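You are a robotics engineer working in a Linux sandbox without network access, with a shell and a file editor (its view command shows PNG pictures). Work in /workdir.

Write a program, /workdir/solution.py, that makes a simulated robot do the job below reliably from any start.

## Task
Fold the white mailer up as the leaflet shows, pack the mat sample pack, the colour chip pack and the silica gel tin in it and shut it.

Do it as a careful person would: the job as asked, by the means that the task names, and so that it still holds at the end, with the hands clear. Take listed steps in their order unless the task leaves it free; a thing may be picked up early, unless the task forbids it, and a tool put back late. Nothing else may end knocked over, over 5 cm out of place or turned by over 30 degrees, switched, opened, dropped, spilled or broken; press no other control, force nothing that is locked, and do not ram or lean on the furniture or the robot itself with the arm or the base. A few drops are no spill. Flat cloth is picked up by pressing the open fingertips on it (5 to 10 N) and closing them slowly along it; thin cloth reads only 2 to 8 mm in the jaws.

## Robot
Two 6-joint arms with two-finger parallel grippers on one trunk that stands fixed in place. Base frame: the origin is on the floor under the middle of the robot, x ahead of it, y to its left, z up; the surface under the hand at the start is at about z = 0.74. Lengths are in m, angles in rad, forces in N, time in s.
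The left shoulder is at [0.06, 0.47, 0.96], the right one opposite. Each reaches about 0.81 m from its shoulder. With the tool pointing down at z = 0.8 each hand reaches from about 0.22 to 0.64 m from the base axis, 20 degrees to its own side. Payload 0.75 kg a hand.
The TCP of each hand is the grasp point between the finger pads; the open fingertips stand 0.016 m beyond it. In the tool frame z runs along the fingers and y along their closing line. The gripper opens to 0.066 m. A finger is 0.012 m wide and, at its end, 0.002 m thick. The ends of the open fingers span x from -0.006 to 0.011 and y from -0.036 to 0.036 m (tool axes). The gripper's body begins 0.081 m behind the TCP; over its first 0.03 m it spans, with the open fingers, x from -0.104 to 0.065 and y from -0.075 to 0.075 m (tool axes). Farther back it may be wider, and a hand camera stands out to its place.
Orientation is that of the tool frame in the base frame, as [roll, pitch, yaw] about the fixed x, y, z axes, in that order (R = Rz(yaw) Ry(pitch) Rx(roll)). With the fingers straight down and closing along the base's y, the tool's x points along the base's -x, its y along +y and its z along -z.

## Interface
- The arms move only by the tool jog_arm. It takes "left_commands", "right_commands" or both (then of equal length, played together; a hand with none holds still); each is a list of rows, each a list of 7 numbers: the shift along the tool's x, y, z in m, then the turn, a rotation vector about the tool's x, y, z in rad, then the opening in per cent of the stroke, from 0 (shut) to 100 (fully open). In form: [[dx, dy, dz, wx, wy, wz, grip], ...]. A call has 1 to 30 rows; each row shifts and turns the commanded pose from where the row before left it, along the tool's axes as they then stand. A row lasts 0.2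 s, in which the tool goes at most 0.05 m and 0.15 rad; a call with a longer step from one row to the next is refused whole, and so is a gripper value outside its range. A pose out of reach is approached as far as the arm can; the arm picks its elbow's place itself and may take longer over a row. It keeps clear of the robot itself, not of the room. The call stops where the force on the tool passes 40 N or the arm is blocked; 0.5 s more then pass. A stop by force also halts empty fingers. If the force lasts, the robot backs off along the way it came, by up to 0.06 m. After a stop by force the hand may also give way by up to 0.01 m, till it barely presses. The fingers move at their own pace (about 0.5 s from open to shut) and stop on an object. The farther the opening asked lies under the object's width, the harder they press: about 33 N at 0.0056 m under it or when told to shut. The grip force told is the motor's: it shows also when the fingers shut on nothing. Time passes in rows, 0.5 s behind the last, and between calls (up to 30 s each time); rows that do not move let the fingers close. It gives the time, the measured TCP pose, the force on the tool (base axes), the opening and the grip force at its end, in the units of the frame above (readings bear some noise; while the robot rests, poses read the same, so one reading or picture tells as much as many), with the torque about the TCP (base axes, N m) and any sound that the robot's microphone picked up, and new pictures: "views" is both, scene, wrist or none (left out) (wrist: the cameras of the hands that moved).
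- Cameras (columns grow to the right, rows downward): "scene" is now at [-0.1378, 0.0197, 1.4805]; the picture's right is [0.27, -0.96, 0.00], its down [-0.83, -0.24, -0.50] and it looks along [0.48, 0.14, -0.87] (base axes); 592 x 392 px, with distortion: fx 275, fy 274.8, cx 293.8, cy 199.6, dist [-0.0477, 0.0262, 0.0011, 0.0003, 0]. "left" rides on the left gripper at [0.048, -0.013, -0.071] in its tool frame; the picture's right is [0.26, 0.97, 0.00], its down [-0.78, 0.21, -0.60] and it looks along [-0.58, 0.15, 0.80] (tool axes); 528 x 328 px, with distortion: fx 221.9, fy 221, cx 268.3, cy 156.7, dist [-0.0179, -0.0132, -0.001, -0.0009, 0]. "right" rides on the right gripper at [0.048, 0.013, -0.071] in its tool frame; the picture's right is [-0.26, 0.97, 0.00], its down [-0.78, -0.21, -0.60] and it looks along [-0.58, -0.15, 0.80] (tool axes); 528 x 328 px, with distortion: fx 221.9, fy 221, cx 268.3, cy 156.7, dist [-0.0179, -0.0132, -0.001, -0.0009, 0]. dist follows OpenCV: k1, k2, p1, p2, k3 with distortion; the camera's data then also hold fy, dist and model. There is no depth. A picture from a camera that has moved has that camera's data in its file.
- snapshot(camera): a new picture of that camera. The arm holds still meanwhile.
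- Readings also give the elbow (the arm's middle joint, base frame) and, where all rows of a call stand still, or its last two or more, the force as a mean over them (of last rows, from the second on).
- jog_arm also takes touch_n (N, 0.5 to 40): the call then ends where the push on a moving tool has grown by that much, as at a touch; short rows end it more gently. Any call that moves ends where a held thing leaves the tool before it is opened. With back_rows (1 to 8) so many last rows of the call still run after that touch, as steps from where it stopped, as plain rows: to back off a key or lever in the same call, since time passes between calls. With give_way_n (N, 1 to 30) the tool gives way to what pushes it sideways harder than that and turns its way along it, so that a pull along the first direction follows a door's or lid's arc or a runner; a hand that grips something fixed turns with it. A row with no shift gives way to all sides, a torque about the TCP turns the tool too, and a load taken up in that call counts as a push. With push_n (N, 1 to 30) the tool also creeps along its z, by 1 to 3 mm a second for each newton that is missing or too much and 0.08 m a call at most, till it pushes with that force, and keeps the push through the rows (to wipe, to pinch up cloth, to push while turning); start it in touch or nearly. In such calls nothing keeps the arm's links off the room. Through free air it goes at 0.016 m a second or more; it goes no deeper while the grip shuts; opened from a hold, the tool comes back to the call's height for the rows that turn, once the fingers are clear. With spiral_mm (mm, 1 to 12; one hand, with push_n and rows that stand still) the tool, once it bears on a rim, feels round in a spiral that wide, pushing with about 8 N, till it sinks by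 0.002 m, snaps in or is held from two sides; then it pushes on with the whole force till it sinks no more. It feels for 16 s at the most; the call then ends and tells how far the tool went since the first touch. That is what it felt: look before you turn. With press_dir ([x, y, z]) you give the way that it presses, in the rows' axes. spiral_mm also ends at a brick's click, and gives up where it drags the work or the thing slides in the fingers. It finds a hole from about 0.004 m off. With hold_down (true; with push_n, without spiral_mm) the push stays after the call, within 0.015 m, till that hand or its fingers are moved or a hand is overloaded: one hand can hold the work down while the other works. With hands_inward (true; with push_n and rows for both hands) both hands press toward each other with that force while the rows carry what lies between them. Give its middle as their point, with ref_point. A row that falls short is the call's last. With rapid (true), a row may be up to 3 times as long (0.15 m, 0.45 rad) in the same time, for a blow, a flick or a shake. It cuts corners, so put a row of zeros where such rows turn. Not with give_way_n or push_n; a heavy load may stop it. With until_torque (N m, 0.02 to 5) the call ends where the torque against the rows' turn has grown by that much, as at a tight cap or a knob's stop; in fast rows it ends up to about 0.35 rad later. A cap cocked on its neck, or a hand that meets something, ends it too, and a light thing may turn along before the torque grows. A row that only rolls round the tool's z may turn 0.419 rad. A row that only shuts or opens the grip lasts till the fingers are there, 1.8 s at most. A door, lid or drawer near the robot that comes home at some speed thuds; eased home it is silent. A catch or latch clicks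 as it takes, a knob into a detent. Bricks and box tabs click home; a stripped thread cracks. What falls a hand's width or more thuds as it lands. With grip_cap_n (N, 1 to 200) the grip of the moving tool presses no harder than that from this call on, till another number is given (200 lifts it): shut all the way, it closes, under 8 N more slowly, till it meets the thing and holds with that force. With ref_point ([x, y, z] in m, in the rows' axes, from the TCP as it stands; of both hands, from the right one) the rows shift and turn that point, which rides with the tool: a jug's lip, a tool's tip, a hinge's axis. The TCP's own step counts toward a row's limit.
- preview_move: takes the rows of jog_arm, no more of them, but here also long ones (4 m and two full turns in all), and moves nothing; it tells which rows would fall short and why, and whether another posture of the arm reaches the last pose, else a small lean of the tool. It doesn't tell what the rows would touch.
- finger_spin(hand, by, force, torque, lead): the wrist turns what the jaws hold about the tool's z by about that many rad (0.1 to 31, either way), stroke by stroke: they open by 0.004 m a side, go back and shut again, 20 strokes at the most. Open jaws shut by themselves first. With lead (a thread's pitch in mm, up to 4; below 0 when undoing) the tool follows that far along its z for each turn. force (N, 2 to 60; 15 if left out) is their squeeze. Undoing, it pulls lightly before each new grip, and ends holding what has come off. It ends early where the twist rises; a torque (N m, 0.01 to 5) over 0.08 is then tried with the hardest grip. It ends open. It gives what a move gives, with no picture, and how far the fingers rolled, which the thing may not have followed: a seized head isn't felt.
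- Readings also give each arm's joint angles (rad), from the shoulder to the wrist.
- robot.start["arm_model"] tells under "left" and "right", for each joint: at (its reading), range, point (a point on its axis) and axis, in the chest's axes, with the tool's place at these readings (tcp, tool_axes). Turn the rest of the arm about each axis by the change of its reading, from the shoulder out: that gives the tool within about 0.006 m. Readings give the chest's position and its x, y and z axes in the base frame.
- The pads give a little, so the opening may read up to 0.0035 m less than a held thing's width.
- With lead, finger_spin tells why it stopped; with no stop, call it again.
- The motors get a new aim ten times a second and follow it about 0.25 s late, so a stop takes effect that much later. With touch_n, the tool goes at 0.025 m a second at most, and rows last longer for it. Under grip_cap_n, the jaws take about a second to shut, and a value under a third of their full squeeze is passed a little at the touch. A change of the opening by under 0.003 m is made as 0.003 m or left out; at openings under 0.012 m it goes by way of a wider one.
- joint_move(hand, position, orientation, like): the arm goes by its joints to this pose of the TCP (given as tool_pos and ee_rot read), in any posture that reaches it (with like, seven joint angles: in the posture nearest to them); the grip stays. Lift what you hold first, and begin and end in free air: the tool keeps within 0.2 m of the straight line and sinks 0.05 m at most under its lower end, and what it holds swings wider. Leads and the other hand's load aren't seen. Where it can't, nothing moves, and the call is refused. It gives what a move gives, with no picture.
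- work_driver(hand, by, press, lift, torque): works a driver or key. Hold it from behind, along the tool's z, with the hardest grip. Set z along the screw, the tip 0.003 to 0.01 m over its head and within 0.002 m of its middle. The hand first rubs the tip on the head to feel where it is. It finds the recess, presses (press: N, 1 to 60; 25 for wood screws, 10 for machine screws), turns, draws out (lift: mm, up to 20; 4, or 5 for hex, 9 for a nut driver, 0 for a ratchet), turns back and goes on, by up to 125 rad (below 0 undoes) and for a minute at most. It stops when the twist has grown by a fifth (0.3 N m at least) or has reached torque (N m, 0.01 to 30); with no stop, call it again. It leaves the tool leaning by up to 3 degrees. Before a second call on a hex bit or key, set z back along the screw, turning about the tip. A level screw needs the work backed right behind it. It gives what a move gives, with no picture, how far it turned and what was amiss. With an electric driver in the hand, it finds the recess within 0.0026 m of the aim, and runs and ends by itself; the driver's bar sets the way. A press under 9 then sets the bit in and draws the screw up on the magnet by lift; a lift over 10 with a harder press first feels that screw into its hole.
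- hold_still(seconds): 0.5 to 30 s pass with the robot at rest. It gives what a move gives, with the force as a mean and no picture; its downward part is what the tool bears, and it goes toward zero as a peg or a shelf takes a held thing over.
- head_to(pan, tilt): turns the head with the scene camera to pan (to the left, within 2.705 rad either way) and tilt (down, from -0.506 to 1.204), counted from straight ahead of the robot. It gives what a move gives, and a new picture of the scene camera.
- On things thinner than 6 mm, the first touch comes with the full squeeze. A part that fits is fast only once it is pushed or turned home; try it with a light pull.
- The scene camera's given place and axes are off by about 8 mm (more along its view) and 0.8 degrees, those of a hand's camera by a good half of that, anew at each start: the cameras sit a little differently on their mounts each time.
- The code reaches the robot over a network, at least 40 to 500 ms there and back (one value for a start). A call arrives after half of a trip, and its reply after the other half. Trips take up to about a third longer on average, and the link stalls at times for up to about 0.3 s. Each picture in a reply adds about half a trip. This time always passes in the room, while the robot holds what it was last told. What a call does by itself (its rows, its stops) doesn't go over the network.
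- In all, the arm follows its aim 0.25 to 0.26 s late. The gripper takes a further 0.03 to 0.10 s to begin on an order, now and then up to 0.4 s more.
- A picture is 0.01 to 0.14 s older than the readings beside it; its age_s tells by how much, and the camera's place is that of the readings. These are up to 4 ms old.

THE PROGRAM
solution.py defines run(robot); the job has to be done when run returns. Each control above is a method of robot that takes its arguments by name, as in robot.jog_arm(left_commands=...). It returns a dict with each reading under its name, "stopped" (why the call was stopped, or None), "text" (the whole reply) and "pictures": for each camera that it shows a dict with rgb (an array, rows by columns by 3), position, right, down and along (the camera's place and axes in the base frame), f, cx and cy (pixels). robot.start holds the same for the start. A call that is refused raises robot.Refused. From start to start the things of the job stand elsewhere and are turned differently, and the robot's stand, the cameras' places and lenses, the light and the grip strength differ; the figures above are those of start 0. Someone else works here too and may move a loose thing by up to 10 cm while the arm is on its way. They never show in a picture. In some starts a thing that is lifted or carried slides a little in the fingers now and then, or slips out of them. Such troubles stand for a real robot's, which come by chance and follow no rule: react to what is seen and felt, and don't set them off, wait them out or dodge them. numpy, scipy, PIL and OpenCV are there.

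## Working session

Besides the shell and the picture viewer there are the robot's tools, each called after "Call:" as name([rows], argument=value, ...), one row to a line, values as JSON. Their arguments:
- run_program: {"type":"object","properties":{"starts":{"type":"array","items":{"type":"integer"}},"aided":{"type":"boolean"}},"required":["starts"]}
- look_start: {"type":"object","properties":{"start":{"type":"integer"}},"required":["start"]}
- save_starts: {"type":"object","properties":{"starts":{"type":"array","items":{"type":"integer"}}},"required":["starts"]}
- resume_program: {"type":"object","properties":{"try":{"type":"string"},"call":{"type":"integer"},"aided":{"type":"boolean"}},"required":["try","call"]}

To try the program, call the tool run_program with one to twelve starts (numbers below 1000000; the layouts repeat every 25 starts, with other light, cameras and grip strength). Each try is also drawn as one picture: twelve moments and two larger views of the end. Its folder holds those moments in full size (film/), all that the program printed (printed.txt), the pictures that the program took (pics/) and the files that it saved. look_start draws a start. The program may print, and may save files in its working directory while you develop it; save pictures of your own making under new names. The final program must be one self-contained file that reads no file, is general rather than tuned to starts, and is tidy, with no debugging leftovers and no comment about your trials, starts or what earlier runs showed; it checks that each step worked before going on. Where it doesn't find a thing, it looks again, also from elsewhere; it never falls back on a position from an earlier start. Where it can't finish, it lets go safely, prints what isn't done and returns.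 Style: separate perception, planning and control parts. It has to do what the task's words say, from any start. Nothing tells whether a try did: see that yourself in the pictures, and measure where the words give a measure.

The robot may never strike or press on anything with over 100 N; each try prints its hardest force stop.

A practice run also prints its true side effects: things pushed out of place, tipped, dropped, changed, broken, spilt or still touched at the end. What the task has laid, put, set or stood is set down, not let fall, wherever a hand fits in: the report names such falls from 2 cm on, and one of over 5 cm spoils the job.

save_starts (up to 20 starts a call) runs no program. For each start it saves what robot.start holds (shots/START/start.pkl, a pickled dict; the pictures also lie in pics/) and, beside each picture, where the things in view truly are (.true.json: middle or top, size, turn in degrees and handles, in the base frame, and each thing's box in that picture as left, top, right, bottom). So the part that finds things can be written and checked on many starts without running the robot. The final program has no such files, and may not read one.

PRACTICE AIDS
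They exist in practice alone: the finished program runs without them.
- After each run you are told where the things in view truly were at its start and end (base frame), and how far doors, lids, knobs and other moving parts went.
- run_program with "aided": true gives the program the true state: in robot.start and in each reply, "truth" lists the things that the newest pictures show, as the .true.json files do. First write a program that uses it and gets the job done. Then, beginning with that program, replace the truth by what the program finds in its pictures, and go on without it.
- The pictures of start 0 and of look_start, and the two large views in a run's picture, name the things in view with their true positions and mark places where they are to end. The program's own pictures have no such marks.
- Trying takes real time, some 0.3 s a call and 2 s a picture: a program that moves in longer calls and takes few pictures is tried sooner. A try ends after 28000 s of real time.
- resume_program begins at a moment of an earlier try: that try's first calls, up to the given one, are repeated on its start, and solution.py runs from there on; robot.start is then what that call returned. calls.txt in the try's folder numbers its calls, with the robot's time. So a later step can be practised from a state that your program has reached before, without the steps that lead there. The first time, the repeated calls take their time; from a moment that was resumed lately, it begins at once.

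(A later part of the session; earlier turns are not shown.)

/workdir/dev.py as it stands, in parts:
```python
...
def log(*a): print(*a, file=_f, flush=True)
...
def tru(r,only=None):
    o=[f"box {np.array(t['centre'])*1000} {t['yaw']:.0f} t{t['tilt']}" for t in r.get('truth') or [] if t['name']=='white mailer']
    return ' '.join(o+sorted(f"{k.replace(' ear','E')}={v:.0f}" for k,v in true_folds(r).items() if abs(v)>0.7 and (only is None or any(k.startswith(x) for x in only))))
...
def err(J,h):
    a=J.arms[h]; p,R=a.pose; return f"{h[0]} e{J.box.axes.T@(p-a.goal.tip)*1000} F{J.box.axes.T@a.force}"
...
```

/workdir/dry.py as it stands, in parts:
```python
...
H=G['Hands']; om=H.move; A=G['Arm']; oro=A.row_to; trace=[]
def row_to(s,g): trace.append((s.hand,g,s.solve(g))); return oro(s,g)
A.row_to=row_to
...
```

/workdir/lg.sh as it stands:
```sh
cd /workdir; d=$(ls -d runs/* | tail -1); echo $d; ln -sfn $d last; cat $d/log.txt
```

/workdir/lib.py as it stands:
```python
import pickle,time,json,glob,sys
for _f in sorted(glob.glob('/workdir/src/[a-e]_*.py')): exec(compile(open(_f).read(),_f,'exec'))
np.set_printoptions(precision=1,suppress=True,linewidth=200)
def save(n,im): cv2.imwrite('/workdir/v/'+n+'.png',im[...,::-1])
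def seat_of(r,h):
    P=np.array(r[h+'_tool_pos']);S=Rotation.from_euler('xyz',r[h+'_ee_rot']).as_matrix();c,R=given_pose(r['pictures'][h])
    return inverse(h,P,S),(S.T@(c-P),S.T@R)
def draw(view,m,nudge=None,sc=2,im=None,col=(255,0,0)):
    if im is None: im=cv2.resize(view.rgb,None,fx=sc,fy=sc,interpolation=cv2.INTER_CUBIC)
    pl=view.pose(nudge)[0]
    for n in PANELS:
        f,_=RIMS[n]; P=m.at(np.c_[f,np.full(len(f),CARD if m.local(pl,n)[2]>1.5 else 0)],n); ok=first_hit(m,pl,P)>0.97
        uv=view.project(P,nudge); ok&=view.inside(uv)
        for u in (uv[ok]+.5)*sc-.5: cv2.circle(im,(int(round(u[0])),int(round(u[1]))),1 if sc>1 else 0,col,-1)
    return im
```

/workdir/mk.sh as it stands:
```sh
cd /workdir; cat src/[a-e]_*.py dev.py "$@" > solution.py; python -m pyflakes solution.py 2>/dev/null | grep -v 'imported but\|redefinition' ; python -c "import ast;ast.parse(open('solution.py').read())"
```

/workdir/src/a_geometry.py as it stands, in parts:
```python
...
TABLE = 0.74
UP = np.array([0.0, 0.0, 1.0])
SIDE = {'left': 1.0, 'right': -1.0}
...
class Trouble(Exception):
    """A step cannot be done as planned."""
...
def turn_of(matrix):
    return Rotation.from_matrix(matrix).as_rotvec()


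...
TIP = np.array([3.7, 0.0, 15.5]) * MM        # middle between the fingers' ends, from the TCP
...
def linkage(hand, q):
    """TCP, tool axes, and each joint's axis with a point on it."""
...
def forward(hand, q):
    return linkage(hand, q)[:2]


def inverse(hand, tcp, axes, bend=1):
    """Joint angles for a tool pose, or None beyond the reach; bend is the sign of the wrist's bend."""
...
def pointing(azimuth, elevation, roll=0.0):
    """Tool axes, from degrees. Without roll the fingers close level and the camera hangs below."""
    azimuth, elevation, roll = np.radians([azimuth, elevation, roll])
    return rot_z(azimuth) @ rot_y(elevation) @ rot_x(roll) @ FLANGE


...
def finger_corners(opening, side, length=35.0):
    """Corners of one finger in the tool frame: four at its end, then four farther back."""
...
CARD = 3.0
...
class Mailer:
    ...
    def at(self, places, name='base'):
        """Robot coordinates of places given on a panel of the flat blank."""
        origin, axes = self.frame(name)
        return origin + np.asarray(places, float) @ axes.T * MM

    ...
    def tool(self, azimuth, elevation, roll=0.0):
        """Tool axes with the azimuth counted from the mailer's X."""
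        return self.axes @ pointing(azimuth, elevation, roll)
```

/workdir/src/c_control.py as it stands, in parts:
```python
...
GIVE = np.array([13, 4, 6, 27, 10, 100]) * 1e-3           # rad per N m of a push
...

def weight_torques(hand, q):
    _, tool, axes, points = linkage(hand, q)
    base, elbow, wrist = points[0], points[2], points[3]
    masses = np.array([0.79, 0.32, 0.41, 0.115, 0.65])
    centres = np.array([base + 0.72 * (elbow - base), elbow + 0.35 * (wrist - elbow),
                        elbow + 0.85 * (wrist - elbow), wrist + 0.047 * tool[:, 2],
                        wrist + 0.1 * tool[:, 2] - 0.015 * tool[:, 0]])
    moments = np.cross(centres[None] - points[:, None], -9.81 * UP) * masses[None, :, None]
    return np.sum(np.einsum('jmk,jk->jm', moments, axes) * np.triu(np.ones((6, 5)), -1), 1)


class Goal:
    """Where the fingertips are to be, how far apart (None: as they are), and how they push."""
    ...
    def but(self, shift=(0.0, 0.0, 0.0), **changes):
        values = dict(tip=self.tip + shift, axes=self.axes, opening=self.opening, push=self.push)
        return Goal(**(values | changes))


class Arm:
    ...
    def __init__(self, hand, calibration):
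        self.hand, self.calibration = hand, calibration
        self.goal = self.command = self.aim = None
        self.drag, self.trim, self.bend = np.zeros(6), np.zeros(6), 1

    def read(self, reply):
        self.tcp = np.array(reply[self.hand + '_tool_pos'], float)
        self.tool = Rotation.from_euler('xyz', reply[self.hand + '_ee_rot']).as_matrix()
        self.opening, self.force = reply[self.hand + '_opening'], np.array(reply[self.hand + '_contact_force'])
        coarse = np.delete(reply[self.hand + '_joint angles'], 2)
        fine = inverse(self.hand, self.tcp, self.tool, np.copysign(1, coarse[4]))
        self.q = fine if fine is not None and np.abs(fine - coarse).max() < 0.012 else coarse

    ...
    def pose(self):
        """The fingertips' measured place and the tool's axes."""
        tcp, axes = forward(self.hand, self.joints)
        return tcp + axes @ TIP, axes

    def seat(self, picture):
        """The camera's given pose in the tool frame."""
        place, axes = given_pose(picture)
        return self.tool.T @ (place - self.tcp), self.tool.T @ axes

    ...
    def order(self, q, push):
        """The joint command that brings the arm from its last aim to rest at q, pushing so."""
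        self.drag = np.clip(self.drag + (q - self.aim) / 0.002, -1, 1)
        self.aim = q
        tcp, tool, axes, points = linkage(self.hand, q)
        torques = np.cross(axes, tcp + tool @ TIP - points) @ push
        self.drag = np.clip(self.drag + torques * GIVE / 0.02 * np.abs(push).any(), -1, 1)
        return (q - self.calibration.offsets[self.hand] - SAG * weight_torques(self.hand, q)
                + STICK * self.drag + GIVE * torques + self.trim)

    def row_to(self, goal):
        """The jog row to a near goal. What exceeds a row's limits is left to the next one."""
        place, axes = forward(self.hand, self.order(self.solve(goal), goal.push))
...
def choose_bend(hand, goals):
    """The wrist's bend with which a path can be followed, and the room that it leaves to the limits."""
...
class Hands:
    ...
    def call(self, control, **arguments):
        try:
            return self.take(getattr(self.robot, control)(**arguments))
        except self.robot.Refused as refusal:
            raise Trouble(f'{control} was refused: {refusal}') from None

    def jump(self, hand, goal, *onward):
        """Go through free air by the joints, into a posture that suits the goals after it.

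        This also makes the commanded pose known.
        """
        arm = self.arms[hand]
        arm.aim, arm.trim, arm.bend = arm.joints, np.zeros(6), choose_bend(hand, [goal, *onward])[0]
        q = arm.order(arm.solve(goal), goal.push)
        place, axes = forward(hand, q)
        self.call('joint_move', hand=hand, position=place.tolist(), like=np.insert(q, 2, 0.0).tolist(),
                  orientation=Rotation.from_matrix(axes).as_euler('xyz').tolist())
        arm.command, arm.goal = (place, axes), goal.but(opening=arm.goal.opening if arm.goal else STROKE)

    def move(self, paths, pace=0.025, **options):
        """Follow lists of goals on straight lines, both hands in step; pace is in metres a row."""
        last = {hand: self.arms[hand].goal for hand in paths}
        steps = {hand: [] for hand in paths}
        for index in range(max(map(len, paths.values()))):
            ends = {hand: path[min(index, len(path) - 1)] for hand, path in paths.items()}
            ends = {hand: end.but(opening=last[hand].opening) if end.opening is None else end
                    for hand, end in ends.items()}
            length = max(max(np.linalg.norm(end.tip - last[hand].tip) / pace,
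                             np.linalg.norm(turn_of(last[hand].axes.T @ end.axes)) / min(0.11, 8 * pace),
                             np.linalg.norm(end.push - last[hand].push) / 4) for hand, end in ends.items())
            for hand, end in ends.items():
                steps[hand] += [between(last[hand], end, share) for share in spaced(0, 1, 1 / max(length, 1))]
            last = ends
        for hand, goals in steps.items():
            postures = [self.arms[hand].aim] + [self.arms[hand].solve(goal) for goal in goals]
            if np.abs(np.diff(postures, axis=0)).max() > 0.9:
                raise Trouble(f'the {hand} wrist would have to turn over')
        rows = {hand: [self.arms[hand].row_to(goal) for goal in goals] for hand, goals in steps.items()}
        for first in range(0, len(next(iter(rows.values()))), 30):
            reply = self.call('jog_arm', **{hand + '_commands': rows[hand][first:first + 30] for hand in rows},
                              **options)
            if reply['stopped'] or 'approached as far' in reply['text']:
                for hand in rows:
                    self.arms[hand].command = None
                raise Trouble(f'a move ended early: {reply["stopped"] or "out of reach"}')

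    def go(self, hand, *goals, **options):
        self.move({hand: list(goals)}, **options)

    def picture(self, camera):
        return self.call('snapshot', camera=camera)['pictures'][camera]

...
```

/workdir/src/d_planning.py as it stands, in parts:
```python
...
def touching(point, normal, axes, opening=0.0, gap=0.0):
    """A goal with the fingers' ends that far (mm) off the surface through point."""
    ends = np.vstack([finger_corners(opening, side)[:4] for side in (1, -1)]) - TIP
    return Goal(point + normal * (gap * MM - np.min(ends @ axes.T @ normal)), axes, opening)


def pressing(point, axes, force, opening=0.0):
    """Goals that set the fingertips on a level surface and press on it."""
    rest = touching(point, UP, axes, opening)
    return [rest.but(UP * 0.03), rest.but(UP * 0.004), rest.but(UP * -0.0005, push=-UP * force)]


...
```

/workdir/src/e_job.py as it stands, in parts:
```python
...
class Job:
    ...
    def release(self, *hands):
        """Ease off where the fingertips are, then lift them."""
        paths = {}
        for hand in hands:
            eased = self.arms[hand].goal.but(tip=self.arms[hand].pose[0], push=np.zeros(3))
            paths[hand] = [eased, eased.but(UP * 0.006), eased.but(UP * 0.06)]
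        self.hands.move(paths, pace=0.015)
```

```bash
cd /workdir && sh lg.sh
```

```text
runs/014_start7
hold r e[ 1.3 -0.6  1.9] F[-0.   2.   0.3] box [383.   9. 741.] -96 t0
180 45 90 0 8 r e[-0.1  4.7  2.8] F[ 3.1 -1.2  9.5]
    5 r e[-0.6 -0.2  0. ] F[-1.3  2.2 -3.8] box [384.  10. 741.] -96 t0
   12 r e[-1.  -0.3  0.2] F[-0.7  2.3 -3.2] box [384.  10. 741.] -96 t0
   ! 59 stopped in row 3 (right hand): the force on the tool passed its limit at 40 N (the readings are from after the stop); the commanded pose is now the measured one
Traceback (most recent call last):
  File "solution.py", line 954, in run
    try: exp(J)
         ~~~^^^
  File "solution.py", line 972, in exp
    H.go('right',*P[:3],pace=0.008); H.go('right',P[3],pace=0.004); log(f'{az} {el} {roll} {op} {pre}',err(J,'right'))
                                     ~~~~^^^^^^^^^^^^^^^^^^^^^^^^^
  File "solution.py", line 718, in go
    self.move({hand: list(goals)}, **options)
    ~~~~~~~~~^^^^^^^^^^^^^^^^^^^^^^^^^^^^^^^^
  File "solution.py", line 715, in move
    raise Trouble(f'a move ended early: {reply["stopped"] or "out of reach"}')
<run_path>.Trouble: a move ended early: stopped in row 3 (right hand): the force on the tool passed its limit at 40 N (the readings are from after the stop); the commanded pose is now the measured one

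calls 59 time 12
```

```bash
cd /workdir && python -c "
from PIL import Image
im=Image.open('last/film.png'); a=im.crop((640,600,1280,1000)); import glob
b=Image.open(sorted(glob.glob('last/film/*'))[-1]).crop((200,90,440,240)).resize((640,400),Image.LANCZOS)
W=Image.new('RGB',(1280,400));W.paste(b,(0,0));W.paste(a,(640,0));W.save('v/a.png')"; tail -5 last/calls.txt
```

```text
55 97.3 s snapshot
56 99.4 s jog_arm
57 101.0 s joint_move
58 103.7 s jog_arm
59 105.2 s jog_arm
```

View /workdir/v/a.png

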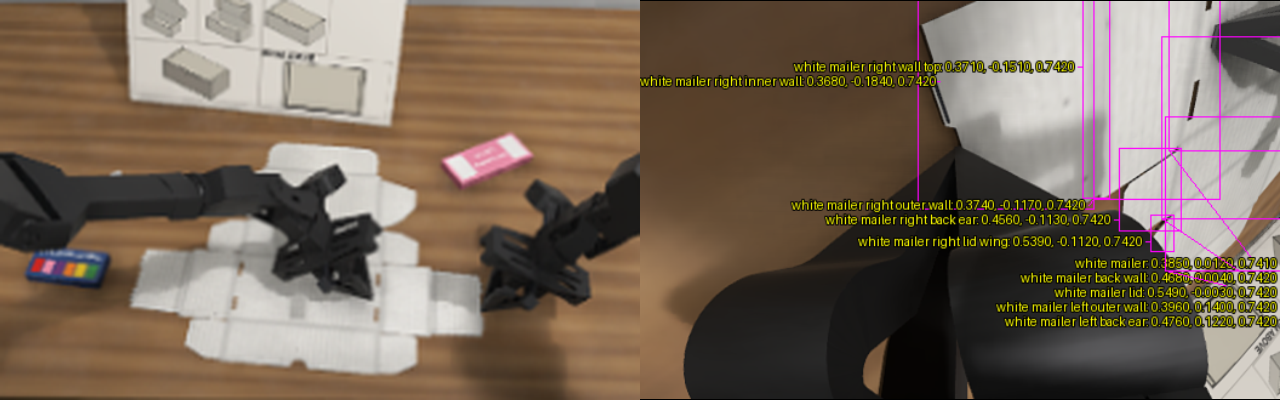

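```bash
cd /workdir && cat > exp.py <<'E'
RESUME='013_start7/mark_bench.pkl'
def exp(J):
    H=J.hands; B=J.box; h='right'; a=J.arms[h]; rng=np.random.default_rng(0); D=[]
    def raw(qc,tag):
        p,R=forward(h,qc); row=[*(a.command[1].T@(p-a.command[0])),*turn_of(a.command[1].T@R),0]; row=list(map(float,row))
        r=H.call('jog_arm',right_commands=[row]+[[0.]*7]*4); a.command=(p,R)
        D.append((tag,qc,a.q.copy(),a.force.copy(),np.array(r[h+'_torque']))); pickle.dump(D,open('stiff.pkl','wb'))
        if r['stopped']: raise Trouble('stop')
    P=pressing(np.array([0.36,-0.29,TABLE]),pointing(75,65,90),12)
    H.jump(h,P[0].but(UP*0.04),*P); H.go(h,P[0])
    q0=inverse(h,*a.command,a.bend)
    for s in list(range(0,9))+list(range(8,-9,-1))+list(range(-8,1)): raw(q0+s*np.array([2,4,3,3,3,3])*1e-3,'free')
    H.go(h,*P[1:],pace=0.006); q0=inverse(h,*a.command,a.bend)
    for i in range(40): raw(q0+rng.uniform(-1,1,6)*np.array([12,10,7,20,10,30])*1e-3,'press')
    J.release(h)
E
sh mk.sh exp.py; python dry.py 2
```

```text
calls 125 time 0
```

Call:
resume_program(try="013_start7", call=45)

```text
start 7: the program ran to its end; ended at 157 s after 45 calls; force stops 1, the hardest at 42 N; side effects: none; picture: runs/015_start7/film.png
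truly, at the start (base frame, m): white mailer middle [0.354, 0.041, 0.741], turned -92.0 degrees; mat sample pack middle [0.621, -0.254, 0.748], turned 118.0 degrees; white mailer inside top [0.358, 0.041, 0.743], turned -92.0 degrees; colour chip pack middle [0.417, 0.331, 0.748], turned -97.0 degrees; silica gel tin middle [0.554, 0.305, 0.748], turned -56.0 degrees; white mailer left inner wall middle [0.36, 0.237, 0.741], turned to 0.0 degrees (shut 90.0, open 0.0); white mailer right front ear middle [0.269, -0.075, 0.741], turned to -0.0 degrees (shut 90.0, open 0.0); white mailer right outer wall middle [0.351, -0.088, 0.741], turned to -0.0 degrees (shut 90.0, open 0.0); white mailer left wall top middle [0.359, 0.204, 0.741], turned to 0.0 degrees (shut 90.0, open 0.0); white mailer right wall top middle [0.35, -0.122, 0.741], turned to 0.0 degrees (shut 90.0, open 0.0); white mailer right inner wall middle [0.349, -0.155, 0.741], turned to 0.0 degrees (shut 90.0, open 0.0); white mailer front wall middle [0.272, 0.043, 0.741], turned to -0.0 degrees (shut 90.0, open 0.0); white mailer left back ear middle [0.439, 0.156, 0.741], turned to 0.0 degrees (shut 90.0, open 0.0); white mailer left outer wall middle [0.358, 0.17, 0.741], turned to -0.0 degrees (shut 90.0, open 0.0); white mailer left lid wing middle [0.522, 0.145, 0.741], turned to 0.0 degrees (shut 90.0, open 0.0); white mailer right back ear middle [0.433, -0.079, 0.741], turned to 0.0 degrees (shut 90.0, open 0.0)
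truly, at the end (base frame, m): white mailer middle [0.382, 0.009, 0.742], turned -96.0 degrees; mat sample pack middle [0.621, -0.254, 0.748], turned 118.0 degrees; white mailer inside top [0.386, 0.008, 0.743], turned -96.0 degrees; colour chip pack middle [0.417, 0.331, 0.748], turned -97.0 degrees; silica gel tin middle [0.554, 0.305, 0.748], turned -56.0 degrees; white mailer right inner wall middle [0.362, -0.186, 0.742], turned to 0.0 degrees (shut 90.0, open 0.0); white mailer right wall top middle [0.365, -0.153, 0.742], turned to 0.0 degrees (shut 90.0, open 0.0); white mailer right outer wall middle [0.369, -0.119, 0.742], turned to -0.0 degrees (shut 90.0, open 0.0); white mailer right back ear middle [0.451, -0.117, 0.742], turned to 0.0 degrees (shut 90.0, open 0.0); white mailer right front ear middle [0.289, -0.1, 0.742], turned to 0.0 degrees (shut 90.0, open 0.0); white mailer right lid wing middle [0.535, -0.117, 0.742], turned to 0.0 degrees (shut 90.0, open 0.0); white mailer back wall middle [0.465, 0.0, 0.742], turned to 0.0 degrees (shut 90.0, open 0.0); white mailer front wall middle [0.3, 0.018, 0.742], turned to 0.1 degrees (shut 90.0, open 0.0); white mailer lid middle [0.546, -0.009, 0.742], turned to -0.0 degrees (shut 90.0, open 0.0); white mailer left inner wall middle [0.403, 0.204, 0.742], turned to 0.0 degrees (shut 90.0, open 0.0); white mailer tuck flap middle [0.623, -0.017, 0.742], turned to -0.0 degrees (shut 90.0, open 0.0)
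truly, parts that move: white mailer left inner wall turns from 90 (shut) to 0 (open) degrees: 0 at the start, 0 to 0 on the way, 0 at the end; white mailer right front ear turns from 90 (shut) to 0 (open) degrees: -0 at the start, -0 to -0 on the way, 0 at the end; white mailer right outer wall turns from 90 (shut) to 0 (open) degrees: -0 at the start, -0 to -0 on the way, -0 at the end; white mailer left wall top turns from 90 (shut) to 0 (open) degrees: 0 at the start, 0 to 0 on the way, 0 at the end; white mailer right wall top turns from 90 (shut) to 0 (open) degrees: 0 at the start, 0 to 0 on the way, 0 at the end; white mailer right inner wall turns from 90 (shut) to 0 (open) degrees: 0 at the start, 0 to 0 on the way, 0 at the end; white mailer front wall turns from 90 (shut) to 0 (open) degrees: -0 at the start, -0 to 0.1 on the way, 0.1 at the end; white mailer left back ear turns from 90 (shut) to 0 (open) degrees: 0 at the start, 0 to 0.1 on the way, 0.1 at the end
```

```bash
cd /workdir && sh lg.sh; cat > t.py <<'E'
from lib import *
D=pickle.load(open('last/stiff.pkl','rb')); h='right'
X=[];Y=[]
for tag,qc,q,F,T in D:
    p,R,ax,pt=linkage(h,q); tau=-(np.cross(ax,p-pt)@F+ax@T); X.append((qc-q)*1000);Y.append(tau)
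X=np.array(X);Y=np.array(Y); fr=np.array([d[0]=='free' for d in D]); Q=np.array([d[2] for d in D])*1000; QC=np.array([d[1] for d in D])*1000
for j in range(6):
    print('joint',j,'G',round(weight_torques(h,D[0][2])[j],2),end=' ')
    for m in (fr,~fr):
        c=np.polyfit(X[m,j],Y[m,j],1); print(f'C={1/c[0]:.1f} zero at {-c[1]/c[0]:.1f} res {np.std(Y[m,j]-np.polyval(c,X[m,j])):.2f} q sd {Q[m,j].std():.1f}',end=' | ')
    print()
for j in (1,2): print(np.round(QC[fr,j]-QC[0,j]).astype(int)[::2],'\n',np.round(Q[fr,j]-QC[0,j]).astype(int)[::2],'\n',Y[fr,j][::2])
print(np.array([d[3] for d in D])[~fr][:8])
E
python t.py
```

```text
runs/015_start7
   ! 90 stopped in row 2 (right hand): the force on the tool passed its limit at 42 N (the readings are from after the stop); the commanded pose is now the measured one
Traceback (most recent call last):
  File "solution.py", line 954, in run
    try: exp(J)
         ~~~^^^
  File "solution.py", line 971, in exp
    for i in range(40): raw(q0+rng.uniform(-1,1,6)*np.array([12,10,7,20,10,30])*1e-3,'press')
                        ~~~^^^^^^^^^^^^^^^^^^^^^^^^^^^^^^^^^^^^^^^^^^^^^^^^^^^^^^^^^^^^^^^^^^
  File "solution.py", line 965, in raw
    if r['stopped']: raise Trouble('stop')
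                     ^^^^^^^^^^^^^^^^^^^^^
<run_path>.Trouble: stop

calls 90 time 21
joint 0 G 0.0 C=28.9 zero at -0.7 res 0.21 q sd 9.5 | C=10.1 zero at 3.3 res 0.36 q sd 1.5 | 
joint 1 G 5.01 C=14.5 zero at -9.8 res 0.26 q sd 17.1 | C=-3.2 zero at 46.1 res 1.93 q sd 1.6 | 
joint 2 G 1.98 C=9.9 zero at -4.6 res 0.41 q sd 13.4 | C=4.8 zero at -0.1 res 0.78 q sd 2.5 | 
joint 3 G -0.09 C=261.9 zero at 0.7 res 0.06 q sd 21.2 | C=941.7 zero at 55.5 res 0.21 q sd 18.6 | 
joint 4 G -0.01 C=57.3 zero at 0.4 res 0.12 q sd 13.7 | C=-13.2 zero at -31.3 res 0.66 q sd 1.3 | 
joint 5 G 0.04 C=494.4 zero at -3.4 res 0.03 q sd 14.1 | C=1065.2 zero at 8.5 res 0.05 q sd 21.9 | 
[  0   8  16  24  32  28  20  12   4  -4 -12 -20 -28 -32 -24 -16  -8   0] 
 [  3  10  19  27  36  36  36  35  27  19   9   2  -4  -9  -9 -10  -9   4] 
 [ 0.7  0.5  0.5  0.3  0.1  0.  -0.3 -1.1 -1.3 -0.9 -0.8 -1.  -0.8 -1.2 -0.2  0.6  0.3  0.2]
[  0   6  12  18  24  21  15   9   3  -3  -9 -15 -21 -24 -18 -12  -6   0] 
 [  4   8  12  19  23  24  23  21  12   6   0  -6 -10 -16 -15 -11  -3   0] 
 [ 0.8  0.4  0.3  0.2 -0.2  0.1 -0.1 -0.8 -1.2 -0.5 -0.8 -0.7 -0.6 -1.   0.5  0.7  0.4 -0.3]
[[-10.5  -7.6  30. ]
 [-10.8  -9.9  34.8]
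 [ -2.4  -3.5  23.5]
 [ -9.7  -3.7  26.6]
 [ -5.7  -6.9  31.5]
 [-11.7 -11.9  33.2]
 [  1.7  -1.1   1.2]]
```

```bash
cd /workdir && cat > exp.py <<'E'
RESUME='013_start7/mark_bench.pkl'
def exp(J):
    H=J.hands; B=J.box; rng=np.random.default_rng(0); D=[]
    def raw(Q):
        rows={}
        for h,qs in Q.items():
            a=J.arms[h]; rows[h]=[]
            for qc in qs:
                p,R=forward(h,qc); rows[h].append(list(map(float,[*(a.command[1].T@(p-a.command[0])),*turn_of(a.command[1].T@R),0]))); a.command=(p,R)
        r=H.call('jog_arm',**{h+'_commands':rows[h] for h in rows})
        return r
    for i in range(22):
        q0={}
        for h in SIDE:
            while True:
                g=Goal([rng.uniform(.3,.6),SIDE[h]*rng.uniform(.16,.45),rng.uniform(.83,.9)],pointing(-SIDE[h]*rng.uniform(0,110),rng.uniform(40,90),rng.uniform(-120,120)))
                b,room=choose_bend(h,[g])
                if room>0.3 and (g.tip-g.axes[:,2]*.2)[0]>0.27: break
            try: H.jump(h,g)
            except Trouble: pass
            a=J.arms[h]; q0[h]=inverse(h,*a.command,np.sign(a.q[4]))
        s=rng.choice([-1,1],6); st=0.003 if i%2 else 0.012
        for k in (1,-1):
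            raw({h:[q0[h]+k*s*x for x in np.r_[0.025,0.05,0.05,np.arange(0.05,0,-st)[1:],0]] for h in SIDE})
            for h in SIDE: D.append((h,st,-k*s,q0[h],J.arms[h].q.copy(),J.arms[h].force.copy()))
        if i%4==0:
            H.call('hold_still',seconds=4)
            for h in SIDE: D.append((h,0,s,q0[h],J.arms[h].q.copy(),J.arms[h].force.copy()))
    pickle.dump(D,open('stiff.pkl','wb'))
E
sh mk.sh exp.py
```

```text
(no output)
```

Call:
resume_program(try="013_start7", call=45)

```text
start 7: the program ran to its end; ended at 372 s after 94 calls; force stops 0; side effects: none; picture: runs/016_start7/film.png
truly, at the start (base frame, m): white mailer middle [0.354, 0.041, 0.741], turned -92.0 degrees; mat sample pack middle [0.621, -0.254, 0.748], turned 118.0 degrees; white mailer inside top [0.358, 0.041, 0.743], turned -92.0 degrees; colour chip pack middle [0.417, 0.331, 0.748], turned -97.0 degrees; silica gel tin middle [0.554, 0.305, 0.748], turned -56.0 degrees; white mailer left inner wall middle [0.36, 0.237, 0.741], turned to 0.0 degrees (shut 90.0, open 0.0); white mailer right front ear middle [0.269, -0.075, 0.741], turned to -0.0 degrees (shut 90.0, open 0.0); white mailer right outer wall middle [0.351, -0.088, 0.741], turned to -0.0 degrees (shut 90.0, open 0.0); white mailer left wall top middle [0.359, 0.204, 0.741], turned to 0.0 degrees (shut 90.0, open 0.0); white mailer right wall top middle [0.35, -0.122, 0.741], turned to 0.0 degrees (shut 90.0, open 0.0); white mailer right inner wall middle [0.349, -0.155, 0.741], turned to 0.0 degrees (shut 90.0, open 0.0); white mailer front wall middle [0.272, 0.043, 0.741], turned to -0.0 degrees (shut 90.0, open 0.0); white mailer left back ear middle [0.439, 0.156, 0.741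], turned to 0.0 degrees (shut 90.0, open 0.0); white mailer left outer wall middle [0.358, 0.17, 0.741], turned to -0.0 degrees (shut 90.0, open 0.0); white mailer left lid wing middle [0.522, 0.145, 0.741], turned to 0.0 degrees (shut 90.0, open 0.0); white mailer right back ear middle [0.433, -0.079, 0.741], turned to 0.0 degrees (shut 90.0, open 0.0)
truly, at the end (base frame, m): white mailer middle [0.382, 0.009, 0.742], turned -96.0 degrees; mat sample pack middle [0.621, -0.254, 0.748], turned 118.0 degrees; white mailer inside top [0.386, 0.008, 0.743], turned -96.0 degrees; colour chip pack middle [0.417, 0.331, 0.748], turned -97.0 degrees; silica gel tin middle [0.554, 0.305, 0.748], turned -56.0 degrees; white mailer left inner wall middle [0.403, 0.204, 0.742], turned to 0.0 degrees (shut 90.0, open 0.0); white mailer left wall top middle [0.4, 0.171, 0.742], turned to 0.0 degrees (shut 90.0, open 0.0); white mailer right lid wing middle [0.535, -0.117, 0.742], turned to 0.0 degrees (shut 90.0, open 0.0); white mailer left outer wall middle [0.396, 0.137, 0.742], turned to 0.0 degrees (shut 90.0, open 0.0); white mailer right inner wall middle [0.362, -0.186, 0.742], turned to 0.0 degrees (shut 90.0, open 0.0); white mailer left back ear middle [0.476, 0.117, 0.742], turned to 0.1 degrees (shut 90.0, open 0.0); white mailer right back ear middle [0.451, -0.117, 0.742], turned to 0.0 degrees (shut 90.0, open 0.0); white mailer left front ear middle [0.314, 0.135, 0.742], turned to 0.0 degrees (shut 90.0, open 0.0); white mailer right wall top middle [0.365, -0.153, 0.742], turned to 0.0 degrees (shut 90.0, open 0.0); white mailer left lid wing middle [0.558, 0.1, 0.742], turned to 0.0 degrees (shut 90.0, open 0.0); white mailer right outer wall middle [0.369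, -0.119, 0.742], turned to -0.0 degrees (shut 90.0, open 0.0)
truly, parts that move: white mailer left inner wall turns from 90 (shut) to 0 (open) degrees: 0 at the start, 0 to 0 on the way, 0 at the end; white mailer right front ear turns from 90 (shut) to 0 (open) degrees: -0 at the start, -0 to -0 on the way, 0 at the end; white mailer right outer wall turns from 90 (shut) to 0 (open) degrees: -0 at the start, -0 to -0 on the way, -0 at the end; white mailer left wall top turns from 90 (shut) to 0 (open) degrees: 0 at the start, 0 to 0 on the way, 0 at the end; white mailer right wall top turns from 90 (shut) to 0 (open) degrees: 0 at the start, 0 to 0 on the way, 0 at the end; white mailer right inner wall turns from 90 (shut) to 0 (open) degrees: 0 at the start, 0 to 0 on the way, 0 at the end; white mailer front wall turns from 90 (shut) to 0 (open) degrees: -0 at the start, -0 to 0.1 on the way, 0.1 at the end; white mailer left back ear turns from 90 (shut) to 0 (open) degrees: 0 at the start, 0 to 0.1 on the way, 0.1 at the end
```

```bash
cd /workdir && sh lg.sh | cut -c1-200; cp last/stiff.pkl stiff2.pkl; cat > t.py <<'E'
from lib import *
D=pickle.load(open('stiff2.pkl','rb'))
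for j in range(6):
  for st in (0.003,0.012,0):
    d=[x for x in D if x[1]==st]; G=np.array([weight_torques(x[0],x[4])[j] for x in d]); s=np.array([x[2][j] for x in d]); y=np.array([(x[4]-x[3])[j] for x in d])*1000
    A=np.c_[G,-s,-s*abs(G),G*0+1]; print(j,st,len(d),f'G {G.min():.1f}..{G.max():.1f}',end=' ')
    for k in (2,3,4):
        x=np.linalg.lstsq(A[:,:k],y,rcond=None)[0]; print(np.round(x,2).tolist(),np.std(y-A[:,:k]@x).round(2),end=' | ')
    print()
E
python t.py
```

```text
runs/016_start7
calls 139 time 85
0 0.003 44 G 0.0..0.0 [0.0, 2.85] 1.83 | [0.0, 2.85, 0.0] 1.83 | [0.0, 2.85, 0.0, -0.0] 1.83 | 
0 0.012 44 G 0.0..0.0 [0.0, 2.44] 1.54 | [0.0, 2.44, 0.0] 1.54 | [0.0, 2.44, 0.0, 0.21] 1.54 | 
0 0 12 G 0.0..0.0 [0.0, 2.16] 1.36 | [0.0, 2.16, 0.0] 1.36 | [0.0, 2.16, 0.0, -0.1] 1.36 | 
1 0.003 44 G 2.6..8.6 [2.64, 12.43] 3.14 | [2.63, 5.4, 1.11] 2.48 | [2.31, 5.44, 1.11, 2.15] 2.42 | 
1 0.012 44 G 3.6..8.2 [2.69, 12.32] 3.32 | [2.68, 1.9, 1.77] 2.04 | [2.52, 1.91, 1.76, 0.99] 2.02 | 
1 0 12 G 3.6..8.2 [2.74, 10.2] 2.59 | [2.71, 3.68, 1.1] 1.97 | [2.61, 3.99, 1.05, 0.66] 1.97 | 
2 0.003 44 G 2.4..3.7 [2.49, 6.69] 4.31 | [2.49, 13.09, -2.05] 4.27 | [4.72, 12.8, -1.96, -7.03] 4.22 | 
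2 0.012 44 G 2.4..3.8 [2.29, 6.02] 3.17 | [2.29, 7.73, -0.55] 3.17 | [3.17, 7.75, -0.55, -2.79] 3.15 | 
2 0 12 G 2.4..3.8 [2.12, 4.18] 3.45 | [1.98, 13.21, -2.95] 3.23 | [3.5, 16.59, -3.96, -4.88] 3.19 | 
3 0.003 44 G -0.5..-0.0 [13.38, 2.66] 5.16 | [13.39, 1.82, 4.14] 5.13 | [12.83, 1.81, 4.15, -0.16] 5.13 | 
3 0.012 44 G -0.4..0.1 [11.48, 2.76] 3.71 | [11.47, 2.69, 0.37] 3.71 | [7.95, 2.68, 0.45, -1.13] 3.66 | 
3 0 12 G -0.4..0.1 [11.12, 2.45] 2.04 | [16.46, 3.18, -8.28] 1.97 | [15.37, 2.97, -10.45, -1.12] 1.89 | 
4 0.003 44 G -0.3..0.2 [-5.93, 4.06] 2.9 | [-6.09, 4.72, -6.26] 2.86 | [-6.19, 4.77, -6.7, -0.7] 2.86 | 
4 0.012 44 G -0.3..0.4 [2.04, 3.22] 3.44 | [1.88, 4.68, -8.45] 3.34 | [2.65, 4.68, -8.46, -0.37] 3.34 | 
4 0 12 G -0.3..0.4 [4.78, 0.78] 3.74 | [4.78, 2.48, -9.44] 3.58 | [7.07, 1.69, -13.23, -2.22] 3.4 | 
5 0.003 44 G -0.0..0.1 [53.03, 2.41] 5.83 | [53.14, 2.08, 15.03] 5.82 | [61.12, 2.07, 15.44, -0.62] 5.82 | 
5 0.012 44 G -0.1..0.1 [32.55, 2.94] 3.84 | [32.7, 2.04, 30.49] 3.81 | [39.52, 2.03, 30.76, 1.1] 3.8 | 
5 0 12 G -0.0..0.1 [63.86, 2.94] 2.91 | [56.2, 1.6, 55.2] 2.79 | [54.15, 1.5, 59.85, -0.22] 2.79 | 
```

```bash
cd /workdir && python - <<'E'
s=open('src/c_control.py').read()
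a=s.index('SAG = '); b=s.index('def weight_torques')
s=s[:a]+'''GIVE = np.array([11, 2.6, 2.5, 12, 4, 30]) * 1e-3         # rad by which a joint yields to 1 N m
STICK = np.array([2.2, 3.2, 2.2, 2.4, 2.8, 2.2]) * 1e-3   # rad by which friction holds it back
GRIND = np.array([0, 1.25, 1.1, 0, 0, 0]) * 1e-3          # and how that grows per N m of load


'''+s[b:]
a=s.index('        self.drag = np.clip(self.drag + (q - self.aim)'); b=s.index('    def row_to')
s=s[:a]+'''        tcp, tool, axes, points = linkage(self.hand, q)
        effort = np.cross(axes, tcp + tool @ TIP - points) @ push
        load = weight_torques(self.hand, q) - effort
        self.drag = np.clip(self.drag + (q - self.aim + GIVE * (effort - self.effort)) / 0.002, -1, 1)
        self.aim, self.effort = q, effort
        return q - self.calibration.offsets[self.hand] - GIVE * load + self.drag * (STICK + GRIND * np.abs(load))

'''+s[b:]
s=s.replace("self.drag, self.trim, self.bend = np.zeros(6), np.zeros(6), 1","self.drag, self.effort, self.bend = np.zeros(6), np.zeros(6), 1").replace("arm.aim, arm.trim, arm.bend = arm.joints, np.zeros(6), choose","arm.aim, arm.bend = arm.joints, choose")
s=s.replace('''                for hand in rows:
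                    self.arms[hand].command = None
''','''                for hand in rows:
                    self.arms[hand].start_over()
''').replace('''    def seat(self, picture):''','''    def start_over(self):
        """After a stop the commanded pose is the measured one."""
        self.command, self.aim = (self.tcp, self.tool), self.joints
        self.goal = Goal(*self.pose, self.goal.opening)

    def seat(self, picture):''')
open('src/c_control.py','w').write(s)
E
cat > exp.py <<'E'
RESUME='013_start7/mark_bench.pkl'
def exp(J):
    H=J.hands; B=J.box; a=J.arms['right']
    def see(tag): H.picture('scene'); log(tag,err(J,'right'),tru(H.robot.last))
    hold=pressing(B.at([85,0,CARD]),B.tool(-5,50,-90),12)
    H.jump('left',hold[0].but(UP*0.04),*hold); H.go('left',*hold,pace=0.01); log(err(J,'left'))
    out=B.axes[:,0]
    for az,el,roll,op,pre in ((180,45,90,0.014,6),(180,62,90,0.014,6),(180,62,90,0,6),(180,80,90,0.04,6),(145,55,90,0.014,6),(145,55,-90,0.014,6),(100,62,90,0,6),(100,62,-90,0,6),(180,50,90,0.014,3)):
        A=B.tool(az,el,roll); e=B.at([224.7,0,0])
        g=touching(e,UP,A,op); ends=np.vstack([finger_corners(op,s)[:4] for s in(1,-1)])-TIP; W=ends@A.T; W=W[:4] if W[:4,2].min()<W[4:,2].min() else W[4:]
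        g=g.but(-out*(W@out).min())
        P=[g.but(out*.005+UP*.025),g.but(out*.005+UP*.003),g.but(out*.005,push=-UP*3),g.but(-out*.001,push=-UP*2-out*3)]
        try:
            H.jump('right',P[0].but(UP*0.04),*P)
            H.go('right',*P[:3],pace=0.008); e0=err(J,'right'); H.go('right',P[3],pace=0.002); log(f'{az} {el} {roll} {op} {pre}',e0,err(J,'right'))
            c=g.but(tip=P[3].tip if globals().get('DRY') else a.pose[0],push=-out*pre); H.go('right',c); log('   pre',err(J,'right'))
            H.go('right',c.but(UP*.005),pace=0.0015); see('    5')
            H.go('right',c.but(UP*.012-out*.001),pace=0.002); see('   12')
        except Trouble as t: log(az,el,roll,t)
        c=a.goal.but(push=[0,0,0]); H.go('right',c.but(out*.022+UP*.002),P[0].but(UP*0.04),pace=0.015)
E
sh mk.sh exp.py; python dry.py 2
```

```text
calls 128 time 6
```

Call:
resume_program(try="013_start7", call=45, aided=true)

```text
start 7: the program ran to its end; ended at 202 s after 83 calls; force stops 0; side effects: sm box is still touched; picture: runs/017_start7/film.png
truly, at the start (base frame, m): white mailer middle [0.354, 0.041, 0.741], turned -92.0 degrees; mat sample pack middle [0.621, -0.254, 0.748], turned 118.0 degrees; white mailer inside top [0.358, 0.041, 0.743], turned -92.0 degrees; colour chip pack middle [0.417, 0.331, 0.748], turned -97.0 degrees; silica gel tin middle [0.554, 0.305, 0.748], turned -56.0 degrees; white mailer left inner wall middle [0.36, 0.237, 0.741], turned to 0.0 degrees (shut 90.0, open 0.0); white mailer right front ear middle [0.269, -0.075, 0.741], turned to -0.0 degrees (shut 90.0, open 0.0); white mailer right outer wall middle [0.351, -0.088, 0.741], turned to -0.0 degrees (shut 90.0, open 0.0); white mailer left wall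 top middle [0.359, 0.204, 0.741], turned to 0.0 degrees (shut 90.0, open 0.0); white mailer right wall top middle [0.35, -0.122, 0.741], turned to 0.0 degrees (shut 90.0, open 0.0); white mailer right inner wall middle [0.349, -0.155, 0.741], turned to 0.0 degrees (shut 90.0, open 0.0); white mailer front wall middle [0.272, 0.043, 0.741], turned to -0.0 degrees (shut 90.0, open 0.0); white mailer left back ear middle [0.439, 0.156, 0.741], turned to 0.0 degrees (shut 90.0, open 0.0); white mailer left outer wall middle [0.358, 0.17, 0.741], turned to -0.0 degrees (shut 90.0, open 0.0); white mailer left lid wing middle [0.522, 0.145, 0.741], turned to 0.0 degrees (shut 90.0, open 0.0); white mailer right back ear middle [0.433, -0.079, 0.741], turned to 0.0 degrees (shut 90.0, open 0.0)
truly, at the end (base frame, m): white mailer middle [0.385, 0.01, 0.741], turned -95.0 degrees; mat sample pack middle [0.621, -0.254, 0.748], turned 118.0 degrees; white mailer inside top [0.389, 0.009, 0.743], turned -95.0 degrees; colour chip pack middle [0.417, 0.331, 0.748], turned -97.0 degrees; silica gel tin middle [0.554, 0.305, 0.748], turned -56.0 degrees; white mailer right outer wall middle [0.374, -0.119, 0.742], turned to 0.0 degrees (shut 90.0, open 0.0); white mailer right inner wall middle [0.368, -0.186, 0.742], turned to 0.0 degrees (shut 90.0, open 0.0); white mailer right wall top middle [0.371, -0.152, 0.742], turned to -0.1 degrees (shut 90.0, open 0.0); white mailer right back ear middle [0.456, -0.115, 0.742], turned to 0.0 degrees (shut 90.0, open 0.0); white mailer right front ear middle [0.293, -0.1, 0.742], turned to 0.0 degrees (shut 90.0, open 0.0); white mailer front wall middle [0.303, 0.017, 0.742], turned to 0.0 degrees (shut 90.0, open 0.0); white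 mailer back wall middle [0.468, 0.002, 0.741], turned to 0.0 degrees (shut 90.0, open 0.0); white mailer right lid wing middle [0.539, -0.114, 0.742], turned to 0.0 degrees (shut 90.0, open 0.0); white mailer lid middle [0.549, -0.005, 0.742], turned to -0.0 degrees (shut 90.0, open 0.0); white mailer left outer wall middle [0.397, 0.138, 0.742], turned to 0.0 degrees (shut 90.0, open 0.0); white mailer left back ear middle [0.477, 0.12, 0.742], turned to 0.1 degrees (shut 90.0, open 0.0)
truly, parts that move: white mailer left inner wall turns from 90 (shut) to 0 (open) degrees: 0 at the start, 0 to 0 on the way, 0 at the end; white mailer right front ear turns from 90 (shut) to 0 (open) degrees: -0 at the start, -0 to -0 on the way, 0 at the end; white mailer right outer wall turns from 90 (shut) to 0 (open) degrees: -0 at the start, -0 to 4 on the way, 0 at the end; white mailer left wall top turns from 90 (shut) to 0 (open) degrees: 0 at the start, 0 to 0 on the way, 0 at the end; white mailer right wall top turns from 90 (shut) to 0 (open) degrees: 0 at the start, -0.1 to 2.7 on the way, -0.1 at the end; white mailer right inner wall turns from 90 (shut) to 0 (open) degrees: 0 at the start, 0 to 2.3 on the way, 0 at the end; white mailer front wall turns from 90 (shut) to 0 (open) degrees: -0 at the start, -0 to 0.1 on the way, 0 at the end; white mailer left back ear turns from 90 (shut) to 0 (open) degrees: 0 at the start, 0 to 0.1 on the way, 0.1 at the end
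```

```bash
cd /workdir && sh lg.sh | cut -c1-200
```

```text
runs/017_start7
l e[-0.4 -3.4  1.3] F[-2.3 -3.6  9.5]
180 45 90 0.014 6 r e[ 0.4 -2.4  3.1] F[ 7.1 -7.3 13.3] r e[ 5.1 -0.2  2.9] F[15.  -9.3 19.3]
   pre r e[-0.1 -0.6  1. ] F[ 2.2  1.7 -1.7]
    5 r e[-4.5 -5.   0.3] F[-0.5  2.2 -3.2] box [384.  10. 741.] -96 t0
   12 r e[-5.2 -3.5  1.1] F[-0.6  2.7 -3.3] box [384.  10. 741.] -96 t0
180 62 90 0.014 6 r e[-0.1 -1.6  1.6] F[ 6.4 -5.2 12.2] r e[4.6 1.3 1.5] F[12.5 -7.8 16.9]
   pre r e[-0.  -0.1  0.2] F[4.9 0.5 0.2]
    5 r e[-0.  -0.4 -0.4] F[ 1.5  2.3 -3.1] box [384.  10. 741.] -96 t0 outer+=2
   12 r e[ 0.4 -0.9 -0.1] F[ 1.6  1.5 -2.7] box [384.  10. 741.] -96 t0 inner+=2 outer+=3 top+=2
180 62 90 0 6 r e[ 0.7 -0.9  0.8] F[ 4.5 -5.8 10.1] r e[ 5.9 -0.6  0.9] F[14.3 -7.2 16.3]
   pre r e[-0.1  0.1  0.1] F[ 5.8  1.5 -0.2]
    5 r e[-0.3  0.2 -1. ] F[ 1.3  1.7 -2.8] box [384.  10. 741.] -96 t0 inner+=1 outer+=2 top+=1
   12 r e[ 0.2  0.  -0.9] F[ 1.6  2.3 -4.4] box [384.  10. 741.] -96 t0 inner+=2 outer+=4 top+=2
180 80 90 0.04 6 r e[-0.6 -0.5  0.2] F[-1.1  0.6  2. ] r e[2.  0.2 0.1] F[ 7.4 -3.5  6.8]
   pre r e[-0.6  0.3  0.3] F[4.3 0.5 0.3]
    5 r e[-0.1 -1.  -0.9] F[ 2.5  0.6 -3.1] box [384.  10. 741.] -95 t0 inner+=1 outer+=2 top+=1
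   12 r e[-0.3 -0.9 -1.3] F[ 4.9 -0.5 -3.3] box [384.  10. 741.] -95 t0 inner+=2 outer+=3 top+=3
145 55 90 0.014 6 r e[1.6 1.  1.2] F[ 7.2 -5.2 13.9] r e[2.2 3.  1.7] F[ 7.3 -3.   8.6]
   pre r e[-5.2 -0.9  1.5] F[ 1.1  0.5 -1.3]
    5 r e[-8.  -2.7  2.9] F[-1.7  1.  -5.3] box [385.  10. 741.] -95 t0
   12 r e[-7.1 -2.9  1.6] F[-0.8  2.  -3.5] box [385.  10. 741.] -95 t0
145 55 -90 0.014 6 r e[-0.4 -0.9  1.6] F[ 6.1 -5.8 13.5] r e[1.  1.6 2. ] F[ 6.2 -1.7  7.8]
   pre r e[-6.6 -4.6  1.4] F[ 0.3 -0.8 -3.2]
    5 r e[-8.6 -2.7  3. ] F[-0.9  1.6 -3.8] box [385.  10. 741.] -95 t0
   12 r e[-8.5 -2.   2.6] F[-1.9  2.3 -3.6] box [385.  10. 741.] -95 t0
100 62 90 0 6 r e[-0.1  0.1  2. ] F[ 3.9 -2.5  9.6] r e[2.4 1.7 2.1] F[ 8.6 -3.2 12. ]
   pre r e[-7.  -4.1  0.8] F[ 0.8 -0.4 -2.2]
    5 r e[-7.5 -4.8  0.1] F[-1.3  0.5 -2.6] box [385.  10. 741.] -95 t0
   12 r e[-6.5 -4.9  1.1] F[ 0.7  0.7 -2.7] box [385.  10. 741.] -95 t0
100 62 -90 0 6 r e[ 0.3 -0.4  0.9] F[ 1.7 -2.2  6.4] r e[1.2 0.7 0.9] F[ 4.3 -0.3  4.7]
   pre r e[-7.7 -3.9  2.2] F[ 0.4 -0.4 -2.3]
    5 r e[-11.1  -2.4   4.7] F[-2.7  2.2 -3. ] box [385.   9. 741.] -95 t0
   12 r e[-8.8 -3.2  2.2] F[ 0.2 -0.2 -2.4] box [385.   9. 741.] -95 t0
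180 50 90 0.014 3 r e[1.9 0.5 0.9] F[ 6.6 -4.6 10. ] r e[6.1 5.  0.9] F[10.5 -4.1 11. ]
   pre r e[ 0.  -0.5  0.5] F[ 2.7 -2.2 -1.2]
    5 r e[-2. -2.  0.] F[-0.1  0.9 -2.5] box [385.  10. 741.] -95 t0
   12 r e[-2.7 -2.7 -0.2] F[-0.5  1.5 -3.4] box [385.  10. 741.] -95 t0
calls 128 time 68
```

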